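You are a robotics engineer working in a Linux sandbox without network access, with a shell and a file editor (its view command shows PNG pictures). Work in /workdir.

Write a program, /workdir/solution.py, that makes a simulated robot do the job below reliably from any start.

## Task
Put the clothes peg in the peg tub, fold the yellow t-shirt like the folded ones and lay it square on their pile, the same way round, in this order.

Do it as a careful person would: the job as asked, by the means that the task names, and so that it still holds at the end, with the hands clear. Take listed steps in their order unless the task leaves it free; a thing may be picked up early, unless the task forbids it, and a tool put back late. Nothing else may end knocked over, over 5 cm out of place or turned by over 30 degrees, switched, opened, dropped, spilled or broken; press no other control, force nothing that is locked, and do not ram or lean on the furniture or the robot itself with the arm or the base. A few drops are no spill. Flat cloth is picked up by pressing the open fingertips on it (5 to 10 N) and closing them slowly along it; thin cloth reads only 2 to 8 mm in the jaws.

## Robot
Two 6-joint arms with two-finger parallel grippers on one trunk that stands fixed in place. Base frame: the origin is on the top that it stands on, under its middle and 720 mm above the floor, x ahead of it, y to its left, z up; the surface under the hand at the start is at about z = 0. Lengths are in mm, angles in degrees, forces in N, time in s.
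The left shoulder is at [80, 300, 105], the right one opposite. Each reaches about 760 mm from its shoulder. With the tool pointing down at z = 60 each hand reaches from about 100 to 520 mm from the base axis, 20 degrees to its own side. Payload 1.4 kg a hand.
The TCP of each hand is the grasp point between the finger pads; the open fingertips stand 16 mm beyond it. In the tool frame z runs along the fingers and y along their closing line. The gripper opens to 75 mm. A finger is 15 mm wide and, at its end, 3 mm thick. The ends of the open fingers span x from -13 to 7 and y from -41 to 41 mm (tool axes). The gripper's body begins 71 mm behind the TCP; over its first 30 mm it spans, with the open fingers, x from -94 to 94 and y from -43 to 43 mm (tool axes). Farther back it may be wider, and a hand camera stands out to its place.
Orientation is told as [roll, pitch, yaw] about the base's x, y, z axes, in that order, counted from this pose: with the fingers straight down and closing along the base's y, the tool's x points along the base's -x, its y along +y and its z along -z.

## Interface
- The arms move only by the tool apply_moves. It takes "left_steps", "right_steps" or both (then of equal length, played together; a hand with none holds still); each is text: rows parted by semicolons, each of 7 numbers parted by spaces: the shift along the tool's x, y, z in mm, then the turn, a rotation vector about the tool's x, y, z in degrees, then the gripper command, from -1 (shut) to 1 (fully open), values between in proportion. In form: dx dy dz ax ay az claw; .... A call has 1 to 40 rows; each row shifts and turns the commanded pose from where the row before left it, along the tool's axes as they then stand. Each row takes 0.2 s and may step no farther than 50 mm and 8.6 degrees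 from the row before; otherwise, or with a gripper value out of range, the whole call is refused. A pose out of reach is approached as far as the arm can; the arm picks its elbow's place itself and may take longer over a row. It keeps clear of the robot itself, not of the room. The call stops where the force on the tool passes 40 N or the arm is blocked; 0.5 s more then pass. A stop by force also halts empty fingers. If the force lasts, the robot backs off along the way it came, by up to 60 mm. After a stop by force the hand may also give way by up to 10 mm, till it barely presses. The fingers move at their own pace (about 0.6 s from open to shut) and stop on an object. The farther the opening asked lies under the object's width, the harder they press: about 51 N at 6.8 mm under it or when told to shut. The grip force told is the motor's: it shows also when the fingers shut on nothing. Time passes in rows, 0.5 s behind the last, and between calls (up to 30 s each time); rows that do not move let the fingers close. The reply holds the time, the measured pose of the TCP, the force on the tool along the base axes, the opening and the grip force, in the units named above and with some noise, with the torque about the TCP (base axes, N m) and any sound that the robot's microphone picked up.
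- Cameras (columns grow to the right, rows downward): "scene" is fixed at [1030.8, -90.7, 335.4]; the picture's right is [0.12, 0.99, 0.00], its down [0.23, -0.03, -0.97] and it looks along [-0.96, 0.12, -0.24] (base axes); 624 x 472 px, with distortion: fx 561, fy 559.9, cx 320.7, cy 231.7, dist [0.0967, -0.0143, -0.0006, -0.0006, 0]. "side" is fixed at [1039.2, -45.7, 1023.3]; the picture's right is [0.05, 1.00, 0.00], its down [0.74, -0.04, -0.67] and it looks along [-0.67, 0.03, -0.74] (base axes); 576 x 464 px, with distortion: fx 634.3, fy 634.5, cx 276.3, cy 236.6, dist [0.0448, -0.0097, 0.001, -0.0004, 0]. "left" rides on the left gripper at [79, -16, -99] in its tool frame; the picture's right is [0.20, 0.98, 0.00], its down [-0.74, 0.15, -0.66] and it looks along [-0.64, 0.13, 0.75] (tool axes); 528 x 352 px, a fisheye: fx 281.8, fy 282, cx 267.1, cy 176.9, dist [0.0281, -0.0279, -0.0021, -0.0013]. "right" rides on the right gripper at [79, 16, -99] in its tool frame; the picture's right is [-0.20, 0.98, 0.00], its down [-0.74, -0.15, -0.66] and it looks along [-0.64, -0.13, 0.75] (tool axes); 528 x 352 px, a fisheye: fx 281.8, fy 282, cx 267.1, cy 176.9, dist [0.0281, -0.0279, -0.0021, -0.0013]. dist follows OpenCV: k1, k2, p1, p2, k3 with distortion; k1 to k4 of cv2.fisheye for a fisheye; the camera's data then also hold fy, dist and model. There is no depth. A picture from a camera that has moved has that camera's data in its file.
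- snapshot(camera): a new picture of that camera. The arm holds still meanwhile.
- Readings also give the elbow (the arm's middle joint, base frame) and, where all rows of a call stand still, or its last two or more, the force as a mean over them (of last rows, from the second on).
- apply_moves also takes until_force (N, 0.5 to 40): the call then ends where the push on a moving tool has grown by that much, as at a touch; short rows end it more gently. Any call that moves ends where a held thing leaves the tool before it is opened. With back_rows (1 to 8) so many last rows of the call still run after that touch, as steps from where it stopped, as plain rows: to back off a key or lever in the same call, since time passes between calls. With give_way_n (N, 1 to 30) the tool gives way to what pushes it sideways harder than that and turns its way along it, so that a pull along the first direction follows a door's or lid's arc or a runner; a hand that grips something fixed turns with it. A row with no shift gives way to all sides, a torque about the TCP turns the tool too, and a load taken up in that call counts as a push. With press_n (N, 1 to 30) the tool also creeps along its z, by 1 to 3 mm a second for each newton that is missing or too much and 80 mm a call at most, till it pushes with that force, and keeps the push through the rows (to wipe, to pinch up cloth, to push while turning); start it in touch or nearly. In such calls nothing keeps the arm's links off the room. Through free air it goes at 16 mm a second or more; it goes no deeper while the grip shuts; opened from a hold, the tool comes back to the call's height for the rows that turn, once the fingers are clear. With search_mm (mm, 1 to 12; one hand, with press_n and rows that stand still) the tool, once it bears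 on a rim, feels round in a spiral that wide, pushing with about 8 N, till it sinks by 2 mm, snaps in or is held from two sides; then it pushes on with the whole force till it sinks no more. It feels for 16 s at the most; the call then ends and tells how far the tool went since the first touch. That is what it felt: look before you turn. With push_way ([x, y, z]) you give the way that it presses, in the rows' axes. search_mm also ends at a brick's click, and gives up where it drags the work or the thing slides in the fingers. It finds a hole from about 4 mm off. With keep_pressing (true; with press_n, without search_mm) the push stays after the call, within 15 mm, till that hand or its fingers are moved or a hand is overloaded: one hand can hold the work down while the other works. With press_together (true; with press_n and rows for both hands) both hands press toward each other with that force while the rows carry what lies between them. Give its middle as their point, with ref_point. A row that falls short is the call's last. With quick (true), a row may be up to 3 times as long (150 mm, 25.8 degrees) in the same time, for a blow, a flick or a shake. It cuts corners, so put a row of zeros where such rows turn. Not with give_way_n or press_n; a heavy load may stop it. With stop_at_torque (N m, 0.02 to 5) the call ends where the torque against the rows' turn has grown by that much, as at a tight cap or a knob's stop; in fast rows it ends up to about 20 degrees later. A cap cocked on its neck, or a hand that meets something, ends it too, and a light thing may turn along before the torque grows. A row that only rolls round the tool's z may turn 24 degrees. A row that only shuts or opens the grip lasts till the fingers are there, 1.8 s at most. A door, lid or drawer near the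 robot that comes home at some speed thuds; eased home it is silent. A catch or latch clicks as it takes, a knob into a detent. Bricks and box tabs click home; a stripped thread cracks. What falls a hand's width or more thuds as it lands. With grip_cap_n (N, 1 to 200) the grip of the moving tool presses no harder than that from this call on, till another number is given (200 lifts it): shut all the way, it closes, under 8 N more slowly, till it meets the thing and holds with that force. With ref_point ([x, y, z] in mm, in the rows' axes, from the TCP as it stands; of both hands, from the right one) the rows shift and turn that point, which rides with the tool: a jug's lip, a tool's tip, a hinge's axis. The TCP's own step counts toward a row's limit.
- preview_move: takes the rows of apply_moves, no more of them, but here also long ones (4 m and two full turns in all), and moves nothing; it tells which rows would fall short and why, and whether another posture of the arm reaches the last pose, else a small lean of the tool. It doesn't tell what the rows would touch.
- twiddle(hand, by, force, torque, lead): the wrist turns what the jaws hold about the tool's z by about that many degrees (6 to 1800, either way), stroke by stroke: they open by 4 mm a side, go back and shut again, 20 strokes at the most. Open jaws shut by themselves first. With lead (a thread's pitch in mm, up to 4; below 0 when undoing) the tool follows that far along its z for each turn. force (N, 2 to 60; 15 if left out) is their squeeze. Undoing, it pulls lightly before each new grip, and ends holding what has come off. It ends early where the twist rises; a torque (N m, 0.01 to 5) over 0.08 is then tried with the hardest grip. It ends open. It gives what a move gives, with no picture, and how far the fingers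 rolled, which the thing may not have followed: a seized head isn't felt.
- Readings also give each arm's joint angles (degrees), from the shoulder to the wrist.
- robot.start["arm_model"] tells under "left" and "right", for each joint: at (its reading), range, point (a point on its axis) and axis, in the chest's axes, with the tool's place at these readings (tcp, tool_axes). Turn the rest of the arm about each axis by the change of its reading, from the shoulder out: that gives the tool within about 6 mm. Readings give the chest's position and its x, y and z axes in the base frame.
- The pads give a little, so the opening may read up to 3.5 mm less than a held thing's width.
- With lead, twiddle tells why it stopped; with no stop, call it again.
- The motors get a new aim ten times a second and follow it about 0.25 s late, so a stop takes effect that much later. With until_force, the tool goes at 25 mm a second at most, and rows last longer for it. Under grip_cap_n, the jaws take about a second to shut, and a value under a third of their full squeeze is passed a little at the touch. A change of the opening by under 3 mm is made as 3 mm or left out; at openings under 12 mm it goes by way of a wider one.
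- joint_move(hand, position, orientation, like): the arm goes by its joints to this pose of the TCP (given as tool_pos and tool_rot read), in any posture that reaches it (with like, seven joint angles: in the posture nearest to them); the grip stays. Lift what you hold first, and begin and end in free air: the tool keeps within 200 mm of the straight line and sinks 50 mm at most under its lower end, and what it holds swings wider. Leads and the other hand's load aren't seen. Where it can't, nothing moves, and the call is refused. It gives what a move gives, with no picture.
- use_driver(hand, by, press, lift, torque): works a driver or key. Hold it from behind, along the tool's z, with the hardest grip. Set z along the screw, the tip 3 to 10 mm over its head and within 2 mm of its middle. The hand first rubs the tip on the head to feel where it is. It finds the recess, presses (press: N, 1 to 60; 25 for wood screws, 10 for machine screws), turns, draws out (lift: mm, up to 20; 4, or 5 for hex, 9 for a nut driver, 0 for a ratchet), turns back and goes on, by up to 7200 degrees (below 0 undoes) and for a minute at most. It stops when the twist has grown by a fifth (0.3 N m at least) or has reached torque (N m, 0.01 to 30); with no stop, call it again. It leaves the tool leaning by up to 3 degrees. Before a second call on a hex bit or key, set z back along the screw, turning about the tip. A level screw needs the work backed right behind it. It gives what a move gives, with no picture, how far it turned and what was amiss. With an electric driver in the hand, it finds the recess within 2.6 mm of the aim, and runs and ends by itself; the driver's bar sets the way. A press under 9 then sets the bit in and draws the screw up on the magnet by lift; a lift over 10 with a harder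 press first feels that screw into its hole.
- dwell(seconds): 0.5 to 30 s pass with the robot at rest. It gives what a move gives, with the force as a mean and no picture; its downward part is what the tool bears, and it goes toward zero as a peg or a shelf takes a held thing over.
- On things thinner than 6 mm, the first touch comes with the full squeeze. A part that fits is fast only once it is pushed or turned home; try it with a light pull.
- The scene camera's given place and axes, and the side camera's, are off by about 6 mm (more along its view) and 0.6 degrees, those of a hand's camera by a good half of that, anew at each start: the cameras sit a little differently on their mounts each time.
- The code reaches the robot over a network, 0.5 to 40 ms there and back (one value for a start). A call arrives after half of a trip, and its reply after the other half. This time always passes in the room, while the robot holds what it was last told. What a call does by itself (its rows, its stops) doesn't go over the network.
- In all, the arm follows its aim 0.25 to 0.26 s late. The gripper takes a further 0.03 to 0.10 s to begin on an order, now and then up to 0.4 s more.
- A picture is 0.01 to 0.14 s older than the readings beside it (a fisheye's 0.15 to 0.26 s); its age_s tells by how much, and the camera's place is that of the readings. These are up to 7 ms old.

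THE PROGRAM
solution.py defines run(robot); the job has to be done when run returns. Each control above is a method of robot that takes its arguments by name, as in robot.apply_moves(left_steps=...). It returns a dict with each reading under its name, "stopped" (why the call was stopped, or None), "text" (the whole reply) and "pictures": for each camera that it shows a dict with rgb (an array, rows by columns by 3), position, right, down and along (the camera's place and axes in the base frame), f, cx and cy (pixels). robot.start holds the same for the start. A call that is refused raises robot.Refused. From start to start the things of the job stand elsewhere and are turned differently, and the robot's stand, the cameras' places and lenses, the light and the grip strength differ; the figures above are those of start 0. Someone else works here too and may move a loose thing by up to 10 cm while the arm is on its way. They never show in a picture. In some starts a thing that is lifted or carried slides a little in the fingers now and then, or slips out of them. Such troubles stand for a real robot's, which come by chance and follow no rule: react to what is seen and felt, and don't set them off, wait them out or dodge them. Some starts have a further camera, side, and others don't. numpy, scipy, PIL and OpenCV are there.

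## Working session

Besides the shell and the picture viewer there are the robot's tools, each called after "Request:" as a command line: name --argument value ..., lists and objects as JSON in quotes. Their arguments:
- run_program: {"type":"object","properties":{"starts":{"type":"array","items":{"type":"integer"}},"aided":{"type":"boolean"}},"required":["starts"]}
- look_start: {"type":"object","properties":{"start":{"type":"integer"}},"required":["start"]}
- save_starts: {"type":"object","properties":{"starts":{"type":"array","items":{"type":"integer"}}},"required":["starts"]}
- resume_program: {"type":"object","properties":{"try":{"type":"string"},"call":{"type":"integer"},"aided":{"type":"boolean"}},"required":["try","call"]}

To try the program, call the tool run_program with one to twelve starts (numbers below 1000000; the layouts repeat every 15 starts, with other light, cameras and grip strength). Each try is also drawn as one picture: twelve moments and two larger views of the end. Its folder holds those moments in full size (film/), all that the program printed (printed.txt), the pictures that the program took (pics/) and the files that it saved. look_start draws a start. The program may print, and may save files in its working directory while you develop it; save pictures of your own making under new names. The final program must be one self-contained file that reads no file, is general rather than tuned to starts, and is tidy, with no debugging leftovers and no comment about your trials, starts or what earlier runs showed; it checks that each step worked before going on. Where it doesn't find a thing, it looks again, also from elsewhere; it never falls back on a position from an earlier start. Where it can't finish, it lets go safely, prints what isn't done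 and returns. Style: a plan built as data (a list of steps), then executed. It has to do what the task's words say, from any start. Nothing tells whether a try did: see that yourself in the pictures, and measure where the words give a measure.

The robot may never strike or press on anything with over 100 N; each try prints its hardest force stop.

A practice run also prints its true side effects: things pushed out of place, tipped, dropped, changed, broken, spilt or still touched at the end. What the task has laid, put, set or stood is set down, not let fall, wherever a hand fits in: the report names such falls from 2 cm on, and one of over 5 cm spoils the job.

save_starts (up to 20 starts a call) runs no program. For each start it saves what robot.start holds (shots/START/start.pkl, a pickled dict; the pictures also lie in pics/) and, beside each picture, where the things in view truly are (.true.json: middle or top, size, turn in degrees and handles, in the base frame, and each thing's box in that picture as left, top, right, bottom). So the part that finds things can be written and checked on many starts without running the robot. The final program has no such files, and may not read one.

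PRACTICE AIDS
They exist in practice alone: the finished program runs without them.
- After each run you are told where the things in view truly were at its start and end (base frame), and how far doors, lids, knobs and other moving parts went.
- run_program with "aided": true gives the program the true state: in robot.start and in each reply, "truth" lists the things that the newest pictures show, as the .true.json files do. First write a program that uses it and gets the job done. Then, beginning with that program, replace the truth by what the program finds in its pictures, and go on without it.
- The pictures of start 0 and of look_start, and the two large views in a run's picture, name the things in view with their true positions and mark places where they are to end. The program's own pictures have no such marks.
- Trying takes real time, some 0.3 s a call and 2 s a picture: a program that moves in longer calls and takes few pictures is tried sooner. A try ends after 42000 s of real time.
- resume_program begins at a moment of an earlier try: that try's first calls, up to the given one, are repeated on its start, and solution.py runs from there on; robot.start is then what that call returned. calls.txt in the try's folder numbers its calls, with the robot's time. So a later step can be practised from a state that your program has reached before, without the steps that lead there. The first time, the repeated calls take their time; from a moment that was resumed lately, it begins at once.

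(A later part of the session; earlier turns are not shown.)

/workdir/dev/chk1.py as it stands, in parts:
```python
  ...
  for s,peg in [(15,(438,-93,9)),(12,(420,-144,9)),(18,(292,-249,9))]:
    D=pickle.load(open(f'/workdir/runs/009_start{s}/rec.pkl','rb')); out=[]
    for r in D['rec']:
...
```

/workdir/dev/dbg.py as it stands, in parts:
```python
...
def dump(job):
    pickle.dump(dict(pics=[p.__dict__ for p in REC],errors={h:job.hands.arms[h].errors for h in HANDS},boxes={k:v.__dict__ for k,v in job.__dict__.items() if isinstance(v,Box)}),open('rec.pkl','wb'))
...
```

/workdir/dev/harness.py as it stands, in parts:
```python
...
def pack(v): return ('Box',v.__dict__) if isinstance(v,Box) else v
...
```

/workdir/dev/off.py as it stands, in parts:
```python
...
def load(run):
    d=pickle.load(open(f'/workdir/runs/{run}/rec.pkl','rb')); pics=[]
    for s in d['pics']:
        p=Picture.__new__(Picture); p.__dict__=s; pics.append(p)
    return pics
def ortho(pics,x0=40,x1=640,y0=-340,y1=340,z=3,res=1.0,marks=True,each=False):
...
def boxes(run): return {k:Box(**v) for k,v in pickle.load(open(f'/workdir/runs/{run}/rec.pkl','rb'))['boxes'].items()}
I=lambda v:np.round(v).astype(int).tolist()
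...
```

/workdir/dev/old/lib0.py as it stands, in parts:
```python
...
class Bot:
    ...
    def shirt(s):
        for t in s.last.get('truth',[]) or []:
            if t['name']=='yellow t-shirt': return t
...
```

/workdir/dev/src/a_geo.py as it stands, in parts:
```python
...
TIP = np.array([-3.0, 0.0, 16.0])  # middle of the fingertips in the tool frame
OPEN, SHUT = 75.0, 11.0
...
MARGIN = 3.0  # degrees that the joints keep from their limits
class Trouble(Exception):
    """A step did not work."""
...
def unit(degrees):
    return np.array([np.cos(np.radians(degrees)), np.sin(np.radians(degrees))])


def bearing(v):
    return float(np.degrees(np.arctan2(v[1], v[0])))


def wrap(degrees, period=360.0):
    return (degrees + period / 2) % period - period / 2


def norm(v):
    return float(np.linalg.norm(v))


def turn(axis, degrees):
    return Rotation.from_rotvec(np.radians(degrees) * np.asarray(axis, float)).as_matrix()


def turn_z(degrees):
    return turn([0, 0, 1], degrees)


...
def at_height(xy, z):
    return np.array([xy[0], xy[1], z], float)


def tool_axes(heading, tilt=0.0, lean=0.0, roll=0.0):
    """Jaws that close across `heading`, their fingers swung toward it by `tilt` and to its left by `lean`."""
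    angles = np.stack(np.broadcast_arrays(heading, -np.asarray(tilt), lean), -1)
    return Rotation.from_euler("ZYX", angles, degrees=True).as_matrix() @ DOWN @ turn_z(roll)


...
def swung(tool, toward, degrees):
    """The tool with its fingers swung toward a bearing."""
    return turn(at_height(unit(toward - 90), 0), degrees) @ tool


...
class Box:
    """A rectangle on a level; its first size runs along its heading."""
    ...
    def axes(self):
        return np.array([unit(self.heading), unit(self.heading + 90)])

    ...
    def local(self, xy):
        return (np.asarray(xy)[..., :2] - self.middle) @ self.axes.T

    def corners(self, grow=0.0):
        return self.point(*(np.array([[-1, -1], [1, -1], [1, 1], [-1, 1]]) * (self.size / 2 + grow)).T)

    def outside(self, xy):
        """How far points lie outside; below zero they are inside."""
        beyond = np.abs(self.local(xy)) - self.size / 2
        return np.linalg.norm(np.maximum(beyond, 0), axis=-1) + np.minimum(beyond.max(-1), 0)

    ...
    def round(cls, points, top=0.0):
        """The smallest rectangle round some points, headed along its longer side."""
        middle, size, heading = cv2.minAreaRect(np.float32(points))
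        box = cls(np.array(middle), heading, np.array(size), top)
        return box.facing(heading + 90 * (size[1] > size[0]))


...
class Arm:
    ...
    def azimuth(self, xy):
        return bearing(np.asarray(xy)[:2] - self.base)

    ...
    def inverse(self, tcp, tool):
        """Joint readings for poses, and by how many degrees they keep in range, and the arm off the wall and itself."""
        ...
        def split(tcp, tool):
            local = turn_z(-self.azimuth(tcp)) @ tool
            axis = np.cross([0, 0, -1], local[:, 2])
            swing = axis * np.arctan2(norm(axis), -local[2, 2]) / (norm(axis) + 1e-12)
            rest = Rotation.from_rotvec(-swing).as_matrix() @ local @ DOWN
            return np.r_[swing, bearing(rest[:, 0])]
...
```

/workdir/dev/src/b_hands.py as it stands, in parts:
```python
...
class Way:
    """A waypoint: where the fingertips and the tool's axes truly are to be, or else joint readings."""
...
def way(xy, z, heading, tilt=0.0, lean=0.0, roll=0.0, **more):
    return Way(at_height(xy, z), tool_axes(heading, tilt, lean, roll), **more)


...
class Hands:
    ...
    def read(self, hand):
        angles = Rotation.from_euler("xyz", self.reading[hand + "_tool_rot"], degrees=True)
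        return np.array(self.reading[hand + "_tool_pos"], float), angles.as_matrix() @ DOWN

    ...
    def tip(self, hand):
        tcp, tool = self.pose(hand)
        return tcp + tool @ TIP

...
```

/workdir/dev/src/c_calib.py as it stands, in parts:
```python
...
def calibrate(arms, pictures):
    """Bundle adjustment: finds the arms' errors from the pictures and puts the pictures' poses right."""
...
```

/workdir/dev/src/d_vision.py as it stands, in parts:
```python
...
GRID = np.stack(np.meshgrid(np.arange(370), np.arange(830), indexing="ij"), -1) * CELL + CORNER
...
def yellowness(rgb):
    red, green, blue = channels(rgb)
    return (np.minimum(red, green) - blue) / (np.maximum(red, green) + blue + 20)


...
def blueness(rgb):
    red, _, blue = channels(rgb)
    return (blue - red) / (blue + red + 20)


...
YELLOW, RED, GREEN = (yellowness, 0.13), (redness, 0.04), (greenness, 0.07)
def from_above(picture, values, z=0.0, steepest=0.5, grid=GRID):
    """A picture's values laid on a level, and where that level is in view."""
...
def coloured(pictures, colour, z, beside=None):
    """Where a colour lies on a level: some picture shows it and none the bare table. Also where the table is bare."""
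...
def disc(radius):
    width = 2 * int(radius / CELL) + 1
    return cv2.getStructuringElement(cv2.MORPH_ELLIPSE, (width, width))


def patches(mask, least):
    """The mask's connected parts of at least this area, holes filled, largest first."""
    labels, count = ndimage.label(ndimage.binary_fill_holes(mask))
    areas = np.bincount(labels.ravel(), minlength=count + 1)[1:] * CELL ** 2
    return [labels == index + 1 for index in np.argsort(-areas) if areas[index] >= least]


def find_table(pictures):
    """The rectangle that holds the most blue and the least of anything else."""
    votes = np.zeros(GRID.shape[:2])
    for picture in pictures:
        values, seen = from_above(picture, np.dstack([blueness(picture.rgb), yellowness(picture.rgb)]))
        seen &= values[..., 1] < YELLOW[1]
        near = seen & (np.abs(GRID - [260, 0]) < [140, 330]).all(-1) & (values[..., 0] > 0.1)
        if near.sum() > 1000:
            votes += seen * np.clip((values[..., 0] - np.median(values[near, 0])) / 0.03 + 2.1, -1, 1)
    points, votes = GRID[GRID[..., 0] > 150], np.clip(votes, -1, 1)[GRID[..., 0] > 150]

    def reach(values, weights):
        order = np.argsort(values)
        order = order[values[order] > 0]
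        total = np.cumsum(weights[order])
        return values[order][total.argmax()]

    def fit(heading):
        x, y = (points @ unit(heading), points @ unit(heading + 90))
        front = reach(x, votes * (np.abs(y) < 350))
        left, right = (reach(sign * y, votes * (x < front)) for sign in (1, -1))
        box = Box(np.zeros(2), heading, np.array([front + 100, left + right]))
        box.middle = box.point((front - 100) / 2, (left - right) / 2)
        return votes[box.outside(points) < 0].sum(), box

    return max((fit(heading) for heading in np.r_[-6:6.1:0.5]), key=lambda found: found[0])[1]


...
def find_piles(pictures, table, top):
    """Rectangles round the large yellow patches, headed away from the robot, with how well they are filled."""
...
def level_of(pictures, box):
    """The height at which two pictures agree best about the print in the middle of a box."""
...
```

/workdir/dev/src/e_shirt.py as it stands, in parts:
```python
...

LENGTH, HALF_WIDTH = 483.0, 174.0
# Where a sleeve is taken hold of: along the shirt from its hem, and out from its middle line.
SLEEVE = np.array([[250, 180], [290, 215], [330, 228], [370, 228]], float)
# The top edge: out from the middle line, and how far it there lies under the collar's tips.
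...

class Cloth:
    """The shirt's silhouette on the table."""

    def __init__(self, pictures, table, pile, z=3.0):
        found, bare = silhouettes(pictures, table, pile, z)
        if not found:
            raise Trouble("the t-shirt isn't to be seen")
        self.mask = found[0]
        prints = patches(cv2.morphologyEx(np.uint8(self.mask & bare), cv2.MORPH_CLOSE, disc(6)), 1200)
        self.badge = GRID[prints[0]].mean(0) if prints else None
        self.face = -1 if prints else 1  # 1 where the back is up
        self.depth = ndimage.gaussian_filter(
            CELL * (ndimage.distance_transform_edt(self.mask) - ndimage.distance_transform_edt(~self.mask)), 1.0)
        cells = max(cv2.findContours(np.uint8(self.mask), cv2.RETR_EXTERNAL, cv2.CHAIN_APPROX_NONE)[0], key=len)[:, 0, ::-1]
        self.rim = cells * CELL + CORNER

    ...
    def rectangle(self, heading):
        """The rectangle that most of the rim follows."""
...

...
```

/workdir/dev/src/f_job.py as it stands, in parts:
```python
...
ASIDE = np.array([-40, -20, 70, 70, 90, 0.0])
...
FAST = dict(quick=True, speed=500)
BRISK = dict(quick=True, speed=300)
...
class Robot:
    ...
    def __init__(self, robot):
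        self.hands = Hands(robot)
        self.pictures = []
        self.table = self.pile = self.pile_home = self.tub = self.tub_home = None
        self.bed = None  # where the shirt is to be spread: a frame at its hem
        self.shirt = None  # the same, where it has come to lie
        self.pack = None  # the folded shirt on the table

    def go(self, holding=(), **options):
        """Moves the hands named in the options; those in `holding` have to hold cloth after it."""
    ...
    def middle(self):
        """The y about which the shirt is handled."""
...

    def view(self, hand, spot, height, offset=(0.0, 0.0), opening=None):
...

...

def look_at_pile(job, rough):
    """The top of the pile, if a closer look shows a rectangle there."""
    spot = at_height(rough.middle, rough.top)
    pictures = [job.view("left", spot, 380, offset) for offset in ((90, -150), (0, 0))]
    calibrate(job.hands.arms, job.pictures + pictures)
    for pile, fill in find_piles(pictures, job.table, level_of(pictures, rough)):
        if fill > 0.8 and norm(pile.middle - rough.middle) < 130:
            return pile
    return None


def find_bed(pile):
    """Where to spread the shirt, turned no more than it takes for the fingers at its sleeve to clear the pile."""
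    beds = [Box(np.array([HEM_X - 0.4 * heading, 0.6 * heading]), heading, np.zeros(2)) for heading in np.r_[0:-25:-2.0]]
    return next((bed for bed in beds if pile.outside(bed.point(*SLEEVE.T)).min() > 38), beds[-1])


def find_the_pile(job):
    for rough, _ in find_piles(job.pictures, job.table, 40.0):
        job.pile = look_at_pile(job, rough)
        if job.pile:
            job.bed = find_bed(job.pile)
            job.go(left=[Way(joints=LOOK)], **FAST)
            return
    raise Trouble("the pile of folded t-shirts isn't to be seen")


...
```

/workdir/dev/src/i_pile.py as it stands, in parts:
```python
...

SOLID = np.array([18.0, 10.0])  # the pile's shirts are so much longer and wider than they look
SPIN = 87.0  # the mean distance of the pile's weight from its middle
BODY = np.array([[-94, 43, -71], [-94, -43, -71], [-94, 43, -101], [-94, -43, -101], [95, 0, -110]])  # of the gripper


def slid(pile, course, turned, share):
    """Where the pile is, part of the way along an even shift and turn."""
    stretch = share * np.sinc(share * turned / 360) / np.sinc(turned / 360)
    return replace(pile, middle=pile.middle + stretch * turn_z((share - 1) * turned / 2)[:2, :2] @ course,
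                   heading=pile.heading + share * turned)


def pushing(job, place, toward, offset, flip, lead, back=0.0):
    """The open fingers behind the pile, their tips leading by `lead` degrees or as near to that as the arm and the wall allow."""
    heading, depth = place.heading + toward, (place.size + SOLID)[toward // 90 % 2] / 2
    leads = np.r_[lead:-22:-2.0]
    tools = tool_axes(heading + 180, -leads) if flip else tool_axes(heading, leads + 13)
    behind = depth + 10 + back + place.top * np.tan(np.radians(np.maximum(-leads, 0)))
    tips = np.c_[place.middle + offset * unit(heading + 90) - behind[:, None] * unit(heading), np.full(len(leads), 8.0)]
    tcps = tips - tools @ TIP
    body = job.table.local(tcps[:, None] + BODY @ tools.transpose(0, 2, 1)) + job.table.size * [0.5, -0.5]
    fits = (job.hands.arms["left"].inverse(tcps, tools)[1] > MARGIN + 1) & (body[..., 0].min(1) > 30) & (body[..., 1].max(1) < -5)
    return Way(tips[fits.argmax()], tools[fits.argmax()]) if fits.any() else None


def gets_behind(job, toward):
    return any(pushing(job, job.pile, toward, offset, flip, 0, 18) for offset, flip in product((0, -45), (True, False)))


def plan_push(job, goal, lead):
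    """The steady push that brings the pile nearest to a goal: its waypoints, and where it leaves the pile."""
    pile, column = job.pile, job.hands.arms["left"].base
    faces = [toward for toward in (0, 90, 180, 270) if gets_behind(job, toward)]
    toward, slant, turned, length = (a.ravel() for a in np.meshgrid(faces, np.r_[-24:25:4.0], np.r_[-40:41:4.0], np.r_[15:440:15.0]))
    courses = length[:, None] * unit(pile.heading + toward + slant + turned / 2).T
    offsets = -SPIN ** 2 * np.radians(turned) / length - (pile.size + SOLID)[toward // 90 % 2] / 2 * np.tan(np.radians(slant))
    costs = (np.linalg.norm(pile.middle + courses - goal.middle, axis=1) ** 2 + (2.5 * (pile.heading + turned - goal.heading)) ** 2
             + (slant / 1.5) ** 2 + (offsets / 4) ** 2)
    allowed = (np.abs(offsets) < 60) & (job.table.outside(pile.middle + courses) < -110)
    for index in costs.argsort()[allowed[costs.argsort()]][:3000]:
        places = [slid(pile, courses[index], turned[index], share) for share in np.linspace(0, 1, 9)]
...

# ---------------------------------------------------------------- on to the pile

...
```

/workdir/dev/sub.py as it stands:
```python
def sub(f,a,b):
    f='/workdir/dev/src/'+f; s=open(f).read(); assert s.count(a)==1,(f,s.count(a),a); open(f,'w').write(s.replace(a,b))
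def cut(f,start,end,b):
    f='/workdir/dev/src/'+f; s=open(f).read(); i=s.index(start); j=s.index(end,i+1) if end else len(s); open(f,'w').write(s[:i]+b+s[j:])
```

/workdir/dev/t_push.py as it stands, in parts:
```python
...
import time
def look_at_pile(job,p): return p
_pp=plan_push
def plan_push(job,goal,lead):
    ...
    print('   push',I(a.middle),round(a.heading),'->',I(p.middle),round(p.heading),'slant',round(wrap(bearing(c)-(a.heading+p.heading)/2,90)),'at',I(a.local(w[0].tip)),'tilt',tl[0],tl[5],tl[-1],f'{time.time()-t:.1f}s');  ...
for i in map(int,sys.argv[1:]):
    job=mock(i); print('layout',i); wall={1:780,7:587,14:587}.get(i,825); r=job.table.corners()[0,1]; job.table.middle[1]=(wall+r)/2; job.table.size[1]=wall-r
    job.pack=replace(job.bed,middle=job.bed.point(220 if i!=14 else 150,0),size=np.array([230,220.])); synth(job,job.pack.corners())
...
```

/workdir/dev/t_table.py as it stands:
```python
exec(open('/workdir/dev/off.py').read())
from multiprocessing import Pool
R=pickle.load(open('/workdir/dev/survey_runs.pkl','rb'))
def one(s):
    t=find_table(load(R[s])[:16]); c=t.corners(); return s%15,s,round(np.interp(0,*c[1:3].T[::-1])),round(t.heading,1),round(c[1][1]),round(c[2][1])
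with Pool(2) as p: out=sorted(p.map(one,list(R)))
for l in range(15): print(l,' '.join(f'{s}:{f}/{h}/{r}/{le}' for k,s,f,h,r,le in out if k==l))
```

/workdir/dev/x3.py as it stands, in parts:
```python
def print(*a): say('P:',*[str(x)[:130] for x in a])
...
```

View /workdir/view/a.png

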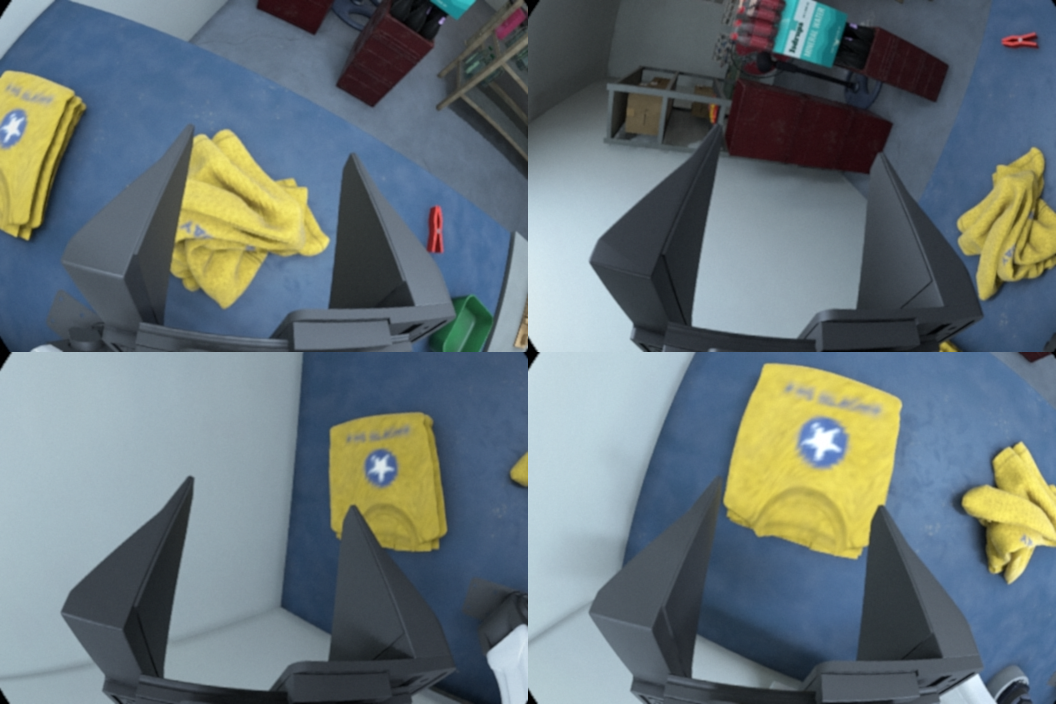

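```bash
cd /workdir; cat > /tmp/t.py <<'E'
exec(open('/workdir/dev/off.py').read())
ims=[]
for run in ('057_start24','057_start25'):
  P=load(run)
  for pics in (P[:16],P[:20]):
    votes = np.zeros(GRID.shape[:2])
    for picture in pics:
        values, seen = from_above(picture, np.dstack([blueness(picture.rgb), yellowness(picture.rgb)]))
        seen &= values[..., 1] < YELLOW[1]
        near = seen & (np.abs(GRID - [260, 0]) < [140, 330]).all(-1) & (values[..., 0] > 0.1)
        if near.sum() > 1000:
            votes += seen * np.clip((values[..., 0] - np.median(values[near, 0])) / 0.03 + 2.1, -1, 1)
    ims.append(cv2.cvtColor(np.uint8(127+120*np.clip(votes,-1,1)),cv2.COLOR_GRAY2BGR))
  ims.append(ortho(P[:16],-80,660,-760,900,0,2,False))
cv2.imwrite('/workdir/view/a.png',cv2.resize(np.hstack([np.vstack(ims[:3]),np.vstack(ims[3:])]),None,fx=.75,fy=.75))
E
python3 /tmp/t.py
```

```text
(no output)
```

View /workdir/view/a.png

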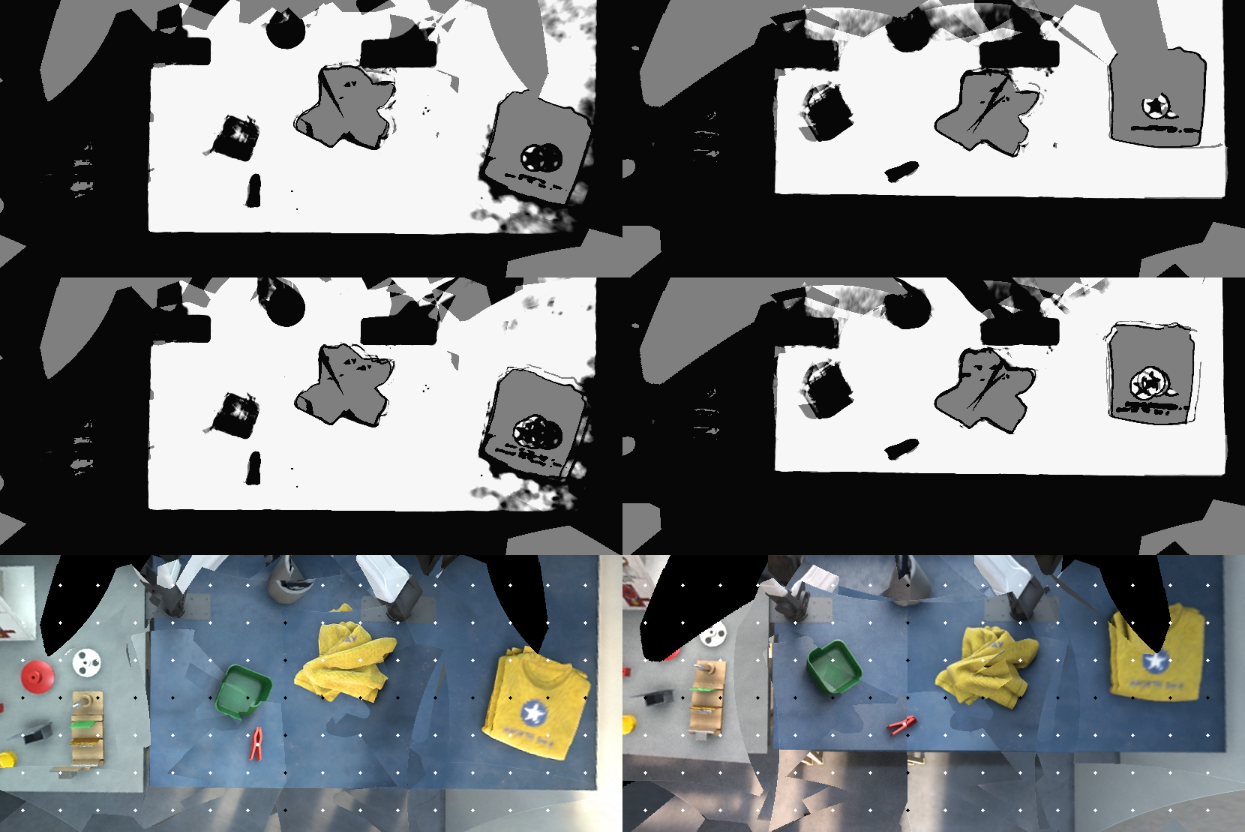

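```bash
cd /workdir; python3 - <<'E'
import sys; sys.path.insert(0,'dev')
from sub import *
sub('d_vision.py','''        seen &= values[..., 1] < YELLOW[1]
''','')
sub('d_vision.py','''            votes += seen * np.clip((values[..., 0] - np.median(values[near, 0])) / 0.03 + 2.1, -1, 1)
''','''            blue = np.clip((values[..., 0] - np.median(values[near, 0])) / 0.03 + 2.1, -1, 1)
            votes += seen * np.where(values[..., 1] > YELLOW[1], 0.7, blue)
''')
sub('d_vision.py','the most blue and the least of anything else','the most blue and yellow, and the least of anything else')
import pickle,glob,os
R=pickle.load(open('dev/survey_runs.pkl','rb')); print(len(R))
for d in glob.glob('runs/05[67]_*'):
    if os.path.exists(d+'/rec.pkl'): R[int(d.split('start')[1])]=os.path.basename(d)
pickle.dump(R,open('dev/survey_runs.pkl','wb')); print(len(R))
E
time timeout 570 python3 dev/t_table.py
```

```text
67
86
0 15:538/0.0/-358/832 45:541/0.5/-356/825 60:540/0.0/-360/832 75:538/0.5/-356/809 90:538/0.5/-355/831 105:540/0.0/-362/830 120:538/0.5/-360/828 135:538/0.0/-362/826 165:542/0.0/-362/830
1 46:486/0.0/-410/790 61:490/0.0/-406/784 76:490/0.0/-412/778 91:492/0.0/-412/780 106:490/0.0/-412/780 121:492/0.0/-414/776 136:488/0.0/-410/780 166:492/0.0/-410/776
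2 17:539/0.5/-352/821 47:539/0.5/-354/829 62:539/0.5/-354/832 77:537/0.5/-352/820 92:541/0.5/-352/825 122:540/0.0/-358/828 137:536/0.0/-356/830 167:541/0.5/-354/719
3 18:549/0.5/-363/801 48:540/0.0/-358/826 108:544/0.0/-360/834 123:542/0.0/-362/834 138:538/0.5/-357/759 168:540/0.5/-365/818
4 19:536/0.0/-356/832 64:541/0.5/-354/821 109:539/0.5/-360/826 124:539/0.5/-358/838 139:537/0.5/-355/833 169:539/0.5/-353/836
5 50:540/0.0/-360/832 95:539/0.5/-360/827 110:540/0.5/-360/835 125:535/0.5/-354/811 140:538/0.5/-356/826 170:538/0.0/-358/832
6 51:540/0.0/-364/816 66:536/0.0/-362/826 81:539/-0.5/-365/822 111:538/-0.5/-363/828 126:538/-0.5/-366/828 141:540/-0.5/-365/824
7 52:487/0.5/-615/585 67:490/0.0/-608/586 82:489/0.5/-608/588 97:491/0.5/-607/580 142:493/0.5/-607/584 172:490/0.5/-608/577
8 128:543/0.5/-362/835
9 24:539/-0.5/-365/795 54:541/-0.5/-363/830 69:542/-0.5/-361/824 129:540/-0.5/-363/830 144:540/0.0/-360/830 174:538/-0.5/-363/818
10 25:440/-0.5/-353/843 55:440/-0.5/-363/833 70:440/0.0/-360/826 85:442/-0.5/-365/833 100:442/-0.5/-365/831 115:438/-0.5/-362/831 130:440/-0.5/-362/827 145:442/0.0/-366/828 175:446/0.0/-362/826
11 
12 72:544/1.0/-356/827 87:537/0.5/-352/828 132:539/0.5/-354/823 147:541/0.5/-354/838 177:539/0.5/-356/834
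13 28:536/0.0/-356/822 58:538/0.0/-358/834 118:538/0.0/-362/820 133:539/-0.5/-368/824 178:538/0.0/-362/824
14 59:492/0.5/-610/583 74:489/0.5/-602/582 89:492/0.5/-620/595 149:491/0.5/-604/586 179:487/0.5/-596/592
real	2m40.351s
user	4m57.160s
sys	0m13.012s
```

```bash
cd /workdir; cat > /tmp/t.py <<'E'
exec(open('/workdir/dev/off.py').read())
R=pickle.load(open('/workdir/dev/survey_runs.pkl','rb'))
ims=[]
for s in (167,138,18,24):
    P=load(R[s]); ims.append(ortho(P[:16],-80,660,-200,900,0,2,False))
    for p in P[:20]:
        v,seen=from_above(p,np.dstack([blueness(p.rgb),p.rgb.mean(-1)]))
        out=[]
        for y0,y1 in ((-100,100),(400,500),(650,700),(700,750),(750,800),(850,900)):
            m=seen&(GRID[...,1]>y0)&(GRID[...,1]<y1)&(abs(GRID[...,0]-480)<30)
            out.append(f'{np.median(v[m,0]):.2f}/{np.median(v[m,1]):.0f}' if m.sum()>50 else '-')
        if out[3]!='-': print(s,p.hand,out)
cv2.imwrite('/workdir/view/a.png',np.vstack([np.hstack(ims[:2]),np.hstack(ims[2:])]))
E
python3 /tmp/t.py
```

```text
167 left ['0.21/92', '0.20/65', '0.15/81', '0.15/74', '0.16/62', '-0.08/215']
167 left ['-', '0.22/66', '0.19/66', '0.16/68', '0.13/76', '-0.07/240']
167 left ['-', '-', '0.17/74', '0.16/67', '0.14/70', '-0.06/243']
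138 left ['0.23/88', '0.23/74', '0.19/81', '0.19/76', '0.16/87', '-']
138 left ['-', '0.24/57', '0.20/62', '0.19/66', '0.16/73', '-0.04/237']
18 left ['0.28/100', '0.27/98', '0.27/93', '0.27/89', '0.26/87', '-']
18 left ['-', '0.25/83', '0.27/77', '0.27/73', '0.27/71', '0.06/152']
18 left ['0.22/102', '0.26/80', '0.27/77', '0.27/75', '0.26/74', '-']
18 left ['0.23/110', '0.26/93', '0.28/87', '0.28/83', '0.27/82', '0.06/174']
24 left ['0.23/124', '0.24/102', '0.16/115', '0.15/114', '0.12/120', '-']
24 left ['-', '0.24/102', '0.17/115', '0.16/113', '0.15/117', '-0.02/252']
24 left ['-', '-', '0.17/103', '0.16/102', '0.15/105', '-0.01/231']
24 left ['-', '0.24/98', '0.12/104', '0.08/104', '0.15/105', '-0.03/231']
```

```bash
cd /workdir; python3 - <<'E'
import sys; sys.path.insert(0,'dev')
from sub import *
sub('d_vision.py','''            blue = np.clip((values[..., 0] - np.median(values[near, 0])) / 0.03 + 2.1, -1, 1)
''','''            blue = np.clip((values[..., 0] - np.median(values[near, 0]) + paler) / 0.03, -1, 1)
''')
sub('d_vision.py','''    votes = np.zeros(GRID.shape[:2])
    for picture in pictures:
        values, seen = from_above(picture, np.dstack([blueness''','''    votes = np.zeros(GRID.shape[:2])
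    paler = np.interp(GRID[..., 1], [400, 600], [0.063, 0.125])  # the wall on the left throws light on the table
    for picture in pictures:
        values, seen = from_above(picture, np.dstack([blueness''')
cut('i_pile.py','SOLID =','# ---------------------------------------------------------------- on to the pile','''SOLID = np.array([18.0, 10.0])  # the pile's shirts are so much longer and wider than they look
SPIN = 87.0  # the mean distance of the pile's weight from its middle
BODY = np.array([[-94, 43, -71], [-94, -43, -71], [-94, 43, -101], [-94, -43, -101], [95, 0, -110]])  # of the gripper
WRIST = 80.0  # the radius of the wrist with its motors


@dataclass(frozen=True)
class Pusher:
    """A side of the fingers to push with."""
    twist: float  # the tool's heading, counted from the push's
    slope: float  # the tilt at which that side stands upright
    least: float  # the least tilt at which the gripper clears the pile
    opening: float
    half: float  # from the middle of the fingertips to that side


BROAD = Pusher(180, 14, -24, OPEN, 10), Pusher(0, 34, 0, OPEN, 10)
NARROW = Pusher(90, 14, -24, 0, 3),


def slid(pile, course, turned, share):
    """Where the pile is, part of the way along an even shift and turn."""
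    stretch = share * np.sinc(share * turned / 360) / np.sinc(turned / 360)
    return replace(pile, middle=pile.middle + stretch * turn_z((share - 1) * turned / 2)[:2, :2] @ course,
                   heading=pile.heading + share * turned)


def pushing(job, place, toward, offset, pusher, back=0.0):
    """The fingers behind the pile, their side as upright as the arm and the walls allow."""
    arm, heading, depth = job.hands.arms["left"], place.heading + toward, (place.size + SOLID)[toward // 90 % 2] / 2
    tilts = np.r_[pusher.slope:pusher.least - 1:-2.0]
    tools = np.array([swung(tool_axes(heading + pusher.twist), heading, tilt) for tilt in tilts])
    behind = depth + pusher.half + back + place.top * np.tan(np.radians(pusher.slope - tilts))
    tips = np.c_[place.middle + offset * unit(heading + 90) - behind[:, None] * unit(heading), np.full(len(tilts), 9.0)]
    tcps = tips - tools @ TIP
    points = np.concatenate([tips[:, None], tcps[:, None] + np.r_[BODY, [-arm.hand]] @ tools.transpose(0, 2, 1)], 1)
    room = (job.table.local(points) * [1, -1] + job.table.size / 2).min(-1) - np.r_[np.zeros(len(BODY) + 1), WRIST]
    fits = (arm.inverse(tcps, tools)[1] > MARGIN + 1) & (room.min(1) > 10)
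    return Way(tips[fits.argmax()], tools[fits.argmax()], pusher.opening) if fits.any() else None


def push_ways(job, places, toward, offset, pushers):
    """The waypoints that push the pile through some places, if the arm gets to all of them."""
    for pusher in pushers:
        ways = [pushing(job, place, toward, offset, pusher, back) for place, back in
                ((places[0], 14), *product(places[1:], [0]), (places[-1], 16))]
        if all(ways):
            return ways
    return None


def plan_push(job, goal):
    """The steady push that brings the pile nearest to a goal: its waypoints, and where it leaves the pile."""
    pile, column = job.pile, job.hands.arms["left"].base
    faces = [toward for toward in (0, 90, 180, 270) if any(push_ways(job, [pile], toward, offset, BROAD) for offset in (0, -45, 45))]
    toward, slant, turned, length = (a.ravel() for a in np.meshgrid(faces, np.r_[-20:21:4.0], np.r_[-40:41:4.0], np.r_[15:440:15.0]))
    courses = length[:, None] * unit(pile.heading + toward + slant + turned / 2).T
    offsets = -SPIN ** 2 * np.radians(turned) / length - (pile.size + SOLID)[toward // 90 % 2] / 2 * np.tan(np.radians(slant))
    costs = (np.linalg.norm(pile.middle + courses - goal.middle, axis=1) ** 2 + (2 * (pile.heading + turned - goal.heading)) ** 2
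             + (slant / 1.5) ** 2 + (offsets / 4) ** 2)
    order = costs.argsort()
    for index in order[((np.abs(offsets) < 55) & (job.table.outside(pile.middle + courses) < -110))[order]][:1500]:
        places = [slid(pile, courses[index], turned[index], share) for share in np.linspace(0, 1, 9)]
        if min(place.outside(column) for place in places) > min(72, pile.outside(column) - 2):
            ways = push_ways(job, places, toward[index], offsets[index], BROAD)
            if ways:
                return ways, places[-1]
    raise Trouble("the left hand can't get behind the pile")


def see_pile(job):
    """Brings the pile's place up to date by the rim and the print of its top shirt."""
    pile = job.pile
    picture = job.view("left", at_height(pile.middle, pile.top), 380, opening=0)
    top = Cloth([picture], job.table, job.pack, pile.top)
    seen = top.rectangle(pile.heading)
    if top.badge is None or norm(seen.middle - pile.middle) > 130 or np.abs(seen.size - pile.size).max() > 70:
        raise Trouble("the pile of folded t-shirts isn't to be seen")
    job.pile = replace(pile, middle=top.badge - job.badge @ seen.axes if job.pack else seen.middle, heading=seen.heading)


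def push_pile(job, ways, place):
    """One push along the table, and a look at where it has left the pile."""
    first, *between, end, clear = ways

    def above(way, z, xy=None):
        return replace(way, tip=at_height(way.tip if xy is None else xy, z))

    job.go(left=[above(first, 190, job.pile.middle), above(first, 115)], right=[Way(joints=ASIDE), Way()], **FAST)
    job.go(left=[above(first, 65)])
    job.go(left=[first], fine=True, speed=120)
    job.pile = place
    job.go(left=[*between, end, Way(rows=2), clear], fine=True, touching=True, speed=110)
    job.go(left=[above(clear, 125), above(clear, 190, (clear.tip[:2] + place.middle) / 2)], **BRISK)
    see_pile(job)


def slide_pile(job, goal, within):
    """Pushes the pile till it stands on a goal, `within` so many mm and degrees."""
    for _ in range(5):
        if norm(job.pile.middle - goal.middle) < within[0] and abs(job.pile.heading - goal.heading) < within[1]:
            return
        push_pile(job, *plan_push(job, goal))
    raise Trouble("the pile doesn't stand where it should")


def bring_pile(job):
    """Slides the pile off the wall and up beside the folded shirt, where both hands reach it."""
    see_pile(job)
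    job.pile_home = job.pile_home or job.pile
    if job.pile.middle[1] > 400 and not push_ways(job, [job.pile], 270, 0, BROAD):
        places = [slid(job.pile, -100 * job.pile.axes[1], 0, share) for share in np.linspace(0, 1, 5)]
        ways = push_ways(job, places, 270, 0, NARROW)
        if ways:
            push_pile(job, ways, places[-1])
    slide_pile(job, replace(job.pile, middle=np.array([305, max(job.pack.middle[1] + 280, 240)]), heading=-15.0), (35, 22))


def put_pile_back(job):
    if job.pile_home:
        see_pile(job)
        slide_pile(job, job.pile_home, (22, 12))


''')
sub('f_job.py','''        self.table = self.pile = self.pile_home = self.tub = self.tub_home = None
''','''        self.table = self.pile = self.pile_home = self.tub = self.tub_home = None
        self.badge = None  # where the print lies on the pile's top shirt
''')
sub('f_job.py','''            job.bed = find_bed(job.pile)
''','''            job.bed = find_bed(job.pile)
''')
cut('f_job.py','def look_at_pile(','def find_bed(','''def look_at_pile(job, rough):
    """Whether a closer look shows a rectangle with a print there; that is the top of the pile."""
    spot = at_height(rough.middle, rough.top)
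    pictures = [job.view("left", spot, 380, offset) for offset in ((90, -150), (0, 0))]
    calibrate(job.hands.arms, job.pictures + pictures)
    for pile, fill in find_piles(pictures, job.table, level_of(pictures, rough)):
        badge = find_badge(pile.outside(GRID) < -25, coloured(pictures[1:], YELLOW, pile.top)[1])
        if fill > 0.8 and norm(pile.middle - rough.middle) < 130 and badge is not None:
            job.pile, job.badge = pile, pile.local(badge)
            return True
    return False


''')
sub('f_job.py','''        job.pile = look_at_pile(job, rough)
        if job.pile:
''','''        if look_at_pile(job, rough):
''')
sub('e_shirt.py','''        prints = patches(cv2.morphologyEx(np.uint8(self.mask & bare), cv2.MORPH_CLOSE, disc(6)), 1200)
        self.badge = GRID[prints[0]].mean(0) if prints else None
        self.face = -1 if prints else 1  # 1 where the back is up
''','''        self.badge = find_badge(self.mask, bare)
        self.face = 1 if self.badge is None else -1  # 1 where the back is up
''')
sub('e_shirt.py','''class Cloth:''','''def find_badge(cloth, blue):
    """The middle of the round print on a shirt's front, if it shows."""
    prints = patches(cv2.morphologyEx(np.uint8(cloth & blue), cv2.MORPH_CLOSE, disc(6)), 1200)
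    return GRID[prints[0]].mean(0) if prints else None


class Cloth:''')
E
cat > /tmp/t.py <<'E'
exec(open('/workdir/dev/off.py').read())
from multiprocessing import Pool
R=pickle.load(open('/workdir/dev/survey_runs.pkl','rb'))
def one(s):
    P=load(R[s]); B=boxes(R[s]); T=find_table(P[:16]); c=T.corners(); out=f'{s%15} {s} wall {c[2][1]:.0f}'
    for k in (16,18,20):
      pics=P[k:k+2]
      if len(pics)<2 or pics[1].hand!='left': break
      t=pics[1].truth.get('folded yellow t-shirt2')
      if not t: continue
      f=Box(np.array(t['centre'][:2]),t['yaw']-90,np.array([244,215.]),55)
      if norm(pics[1].position[:2]-f.middle)>160: continue
      z=level_of(pics,f)
      for pile,fill in find_piles(pics,T,z)[:1]:
        b=find_badge(pile.outside(GRID)<-25,coloured(pics[1:],YELLOW,z)[1]); bare=coloured(pics[1:],YELLOW,z)[1]
        out+=f' z{z:.0f} fill{fill:.2f} err{I(f.local(pile.middle))} badge {b is not None and (I(pile.local(b)),I(f.local(b)))}'
      break
    return out
S=[s for s in R if s in (15,17,18,19,24,25,28,138,75,125,51) or s>=165]
with Pool(2) as p: print('\n'.join(sorted(p.map(one,S))))
E
timeout 500 python3 /tmp/t.py
```

```text
0 15 wall 844 z56 fill0.87 err[0, -9] badge ([21, 0], [21, -10])
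0 165 wall 840 z52 fill0.86 err[1, -7] badge ([21, 0], [22, -8])
0 75 wall 818 z51 fill0.86 err[-1, -6] badge ([23, -1], [22, -8])
1 166 wall 780 z54 fill0.88 err[2, -12] badge ([22, 2], [23, -10])
10 175 wall 845 z51 fill0.91 err[9, -5] badge ([19, -4], [28, -9])
10 25 wall 849 z53 fill0.88 err[8, 3] badge ([20, -3], [28, -1])
12 177 wall 838 z55 fill0.87 err[1, -5] badge ([22, 2], [23, -4])
13 178 wall 828 z55 fill0.89 err[2, -4] badge ([20, -6], [22, -9])
13 28 wall 827 z56 fill0.88 err[3, -5] badge ([22, -4], [24, -9])
14 179 wall 595 z57 fill0.91 err[0, 1] badge ([23, -6], [22, -5])
2 167 wall 824 z55 fill0.89 err[3, -4] badge ([21, -4], [25, -9])
2 17 wall 827 z54 fill0.89 err[4, -4] badge ([21, -3], [25, -8])
3 138 wall 819 z56 fill0.85 err[2, -9] badge ([21, -2], [23, -11])
3 168 wall 826 z49 fill0.81 err[2, -7] badge ([22, 0], [23, -8])
3 18 wall 809 z43 fill0.84 err[6, -7] badge ([20, 0], [25, -8])
4 169 wall 840 z59 fill0.92 err[6, -4] badge ([20, -5], [26, -9])
4 19 wall 834 z54 fill0.92 err[5, -3] badge ([19, -5], [24, -8])
5 125 wall 816 z53 fill0.86 err[-3, -10] badge ([21, -5], [18, -15])
5 170 wall 838 z57 fill0.85 err[-2, -2] badge ([21, -7], [19, -8])
6 51 wall 820 z55 fill0.89 err[6, -5] badge ([20, -4], [26, -9])
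7 172 wall 583 z54 fill0.89 err[3, -5] badge ([21, 0], [24, -5])
9 174 wall 824 z52 fill0.91 err[10, -6] badge ([19, -3], [29, -9])
9 24 wall 823 z55 fill0.91 err[10, -3] badge ([21, -2], [31, -5])
```

```bash
cd /workdir; python3 - <<'E'
import sys; sys.path.insert(0,'dev')
from sub import *
sub('i_pile.py','''WRIST = 80.0  # the radius of the wrist with its motors
''','''MOTOR = 46.0  # the radius of the wrist's outer motor, and how far out from the tool's axis its middle lies
''')
sub('i_pile.py','''    points = np.concatenate([tips[:, None], tcps[:, None] + np.r_[BODY, [-arm.hand]] @ tools.transpose(0, 2, 1)], 1)
    room = (job.table.local(points) * [1, -1] + job.table.size / 2).min(-1) - np.r_[np.zeros(len(BODY) + 1), WRIST]
    fits = (arm.inverse(tcps, tools)[1] > MARGIN + 1) & (room.min(1) > 10)
''','''    motors = (tcps - tools @ (arm.hand + [0, 0, 35]))[:, :2] + MOTOR * unit(arm.azimuth(tips[0]))
    room = np.min([to_walls(job, motors) - MOTOR, to_walls(job, tips), *(to_walls(job, tcps + tools @ point) for point in BODY)], 0)
    fits = (arm.inverse(tcps, tools)[1] > MARGIN + 1) & (room > 10)
''')
sub('i_pile.py','''def pushing(''','''def to_walls(job, points):
    """How far points lie from the walls behind the table and on its left."""
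    return (job.table.local(points) * [1, -1] + job.table.size / 2).min(-1)


def pushing(''')
sub('i_pile.py','np.abs(offsets) < 55','np.abs(offsets) < 46')
sub('i_pile.py','(0, -45, 45)','(0, -35, 35)')
sub('i_pile.py','top.badge - job.badge @ seen.axes','top.badge - BADGE @ seen.axes')
sub('f_job.py','''        self.badge = None  # where the print lies on the pile's top shirt
''','')
sub('f_job.py','''        if fill > 0.8 and norm(pile.middle - rough.middle) < 130 and badge is not None:
            job.pile, job.badge = pile, pile.local(badge)
''','''        if fill > 0.76 and norm(pile.middle - rough.middle) < 130 and badge is not None and norm(pile.local(badge) - BADGE) < 40:
            job.pile = pile
''')
sub('e_shirt.py','''LENGTH, HALF_WIDTH = 483.0, 174.0
''','''LENGTH, HALF_WIDTH = 483.0, 174.0
BADGE = np.array([22.0, -6.0])  # where the round print lies on a folded shirt
''')
s=open('dev/t_push.py').read()
s=s.replace('def look_at_pile(job,p): return p','def see_pile(job): pass')
a=s.index('_pp=plan_push'); b=s.index('for i in map')
s=s[:a]+'''_pp=push_pile
def push_pile(job,w,p):
    a=job.pile; c=p.middle-a.middle
    tl=[round(np.degrees(np.arcsin(x.tool[:2,2]@c/norm(c)))) for x in w]
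    print('   push',I(a.middle),round(a.heading),'->',I(p.middle),round(p.heading),'slant',round(wrap(bearing(c)-(a.heading+p.heading)/2,90)),'at',I(a.local(w[0].tip)),'twist',round(wrap(bearing(w[0].tool[:,1])-90-bearing(c))/90)*90,'tilt',tl[0],tl[len(tl)//2],tl[-1]); _pp(job,w,p)
'''+s[b:]
s=s.replace('.get(i,825)','.get(i,828)')
open('dev/t_push.py','w').write(s)
E
time ANG=25 timeout 550 python3 dev/t_push.py 0 1 2 3 4 5 6 7 8 9 10 11 12 13 14 2>&1 | cut -c1-170 | tail -90
```

```text
layout 0
   push [222, 584] 11 -> [304, 280] -13 slant 16 at [-21, 161] twist 180 tilt -14 13 12
   back
   push [304, 280] -13 -> [222, 584] 11 slant 16 at [41, -132] twist 180 tilt 12 14 14
layout 1
   push [256, 515] 25 -> [310, 281] -15 slant 8 at [7, 147] twist -180 tilt -2 14 12
   back
   push [310, 281] -15 -> [256, 515] 25 slant 8 at [37, -132] twist 180 tilt 12 14 14
layout 2
   push [237, 533] -20 -> [391, 349] -56 slant -12 at [-147, 46] twist -180 tilt 12 14 14
   push [391, 349] -56 -> [309, 285] -16 slant -16 at [-20, 147] twist 180 tilt -2 13 11
   back
   push [309, 285] -16 -> [264, 536] -4 slant 20 at [45, -132] twist 180 tilt 13 13 14
   push [264, 536] -4 -> [234, 535] -16 slant 12 at [151, -27] twist 180 tilt 10 14 13
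layout 3
TROUBLE the left hand can't get behind the pile
layout 4
   push [244, 624] -30 -> [194, 537] -30 slant 0 at [0, 142] twist 90 tilt -4 12 14
   push_pile margin 3 jump 31
   push [194, 537] -30 -> [368, 331] -30 slant -20 at [-147, 45] twist -180 tilt 13 13 13
   push [368, 331] -30 -> [315, 277] -18 slant -20 at [18, 135] twist -180 tilt 10 13 13
   back
   push [315, 277] -18 -> [265, 633] -6 slant 20 at [44, -143] twist 0 tilt 20 32 33
   push [265, 633] -6 -> [235, 631] -26 slant 20 at [157, -43] twist 180 tilt 4 13 12
layout 5
   push [213, 570] 30 -> [306, 285] -10 slant 8 at [3, 149] twist -180 tilt -4 14 12
   back
   push [306, 285] -10 -> [213, 570] 30 slant 8 at [33, -132] twist 180 tilt 12 14 14
layout 6
   push [315, 529] -9 -> [302, 274] -13 slant 8 at [-13, 145] twist 180 tilt 0 14 14
   back
   push [302, 274] -13 -> [315, 529] -9 slant 8 at [17, -132] twist 180 tilt 14 14 14
layout 7
   push [285, 341] -25 -> [272, 237] -13 slant 12 at [-38, 174] twist 180 tilt -23 14 14
   back
   push [272, 237] -13 -> [285, 341] -25 slant 12 at [8, -132] twist 180 tilt 14 14 13
layout 8
   push [264, 559] -25 -> [289, 275] 3 slant 16 at [-44, 152] twist 180 tilt -5 14 14
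   back
   push [289, 275] 3 -> [265, 544] -9 slant 8 at [9, -132] twist 180 tilt 14 14 14
   push [265, 544] -9 -> [265, 574] -21 slant 16 at [-22, -131] twist 0 tilt 33 32 11
layout 9
   push [301, 643] -17 -> [272, 547] -17 slant 0 at [0, 159] twist 90 tilt -18 4 4
   push [272, 547] -17 -> [295, 278] -13 slant 20 at [-41, 149] twist 180 tilt -4 13 13
   back
   push [295, 278] -13 -> [302, 638] -13 slant 12 at [23, -158] twist 0 tilt 8 33 33
   push_pile margin 4 jump 33
layout 10
   push [177, 630] -3 -> [172, 530] -3 slant 0 at [0, 156] twist 90 tilt -16 14 14
   push_pile margin 3 jump 31
TROUBLE the left hand can't get behind the pile
layout 11
   push [290, 500] 5 -> [302, 275] -15 slant 8 at [-3, 131] twist -180 tilt 14 14 13
   back
   push [302, 275] -15 -> [290, 500] 5 slant 8 at [27, -132] twist 180 tilt 13 14 14
layout 12
   push [208, 552] 21 -> [301, 283] -15 slant 16 at [-14, 143] twist -180 tilt 2 13 12
   back
   push [301, 283] -15 -> [217, 555] 25 slant 12 at [41, -132] twist 180 tilt 12 14 14
layout 13
   push [345, 590] 19 -> [361, 275] -21 slant 4 at [9, 174] twist -180 tilt -23 14 13
   push [361, 275] -21 -> [303, 287] -17 slant 8 at [163, 26] twist 180 tilt -2 8 10
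   back
   push [303, 287] -17 -> [339, 585] 19 slant -8 at [1, -131] twist 180 tilt 14 14 13
layout 14
   back
real	0m11.367s
user	0m10.571s
sys	0m0.263s
```

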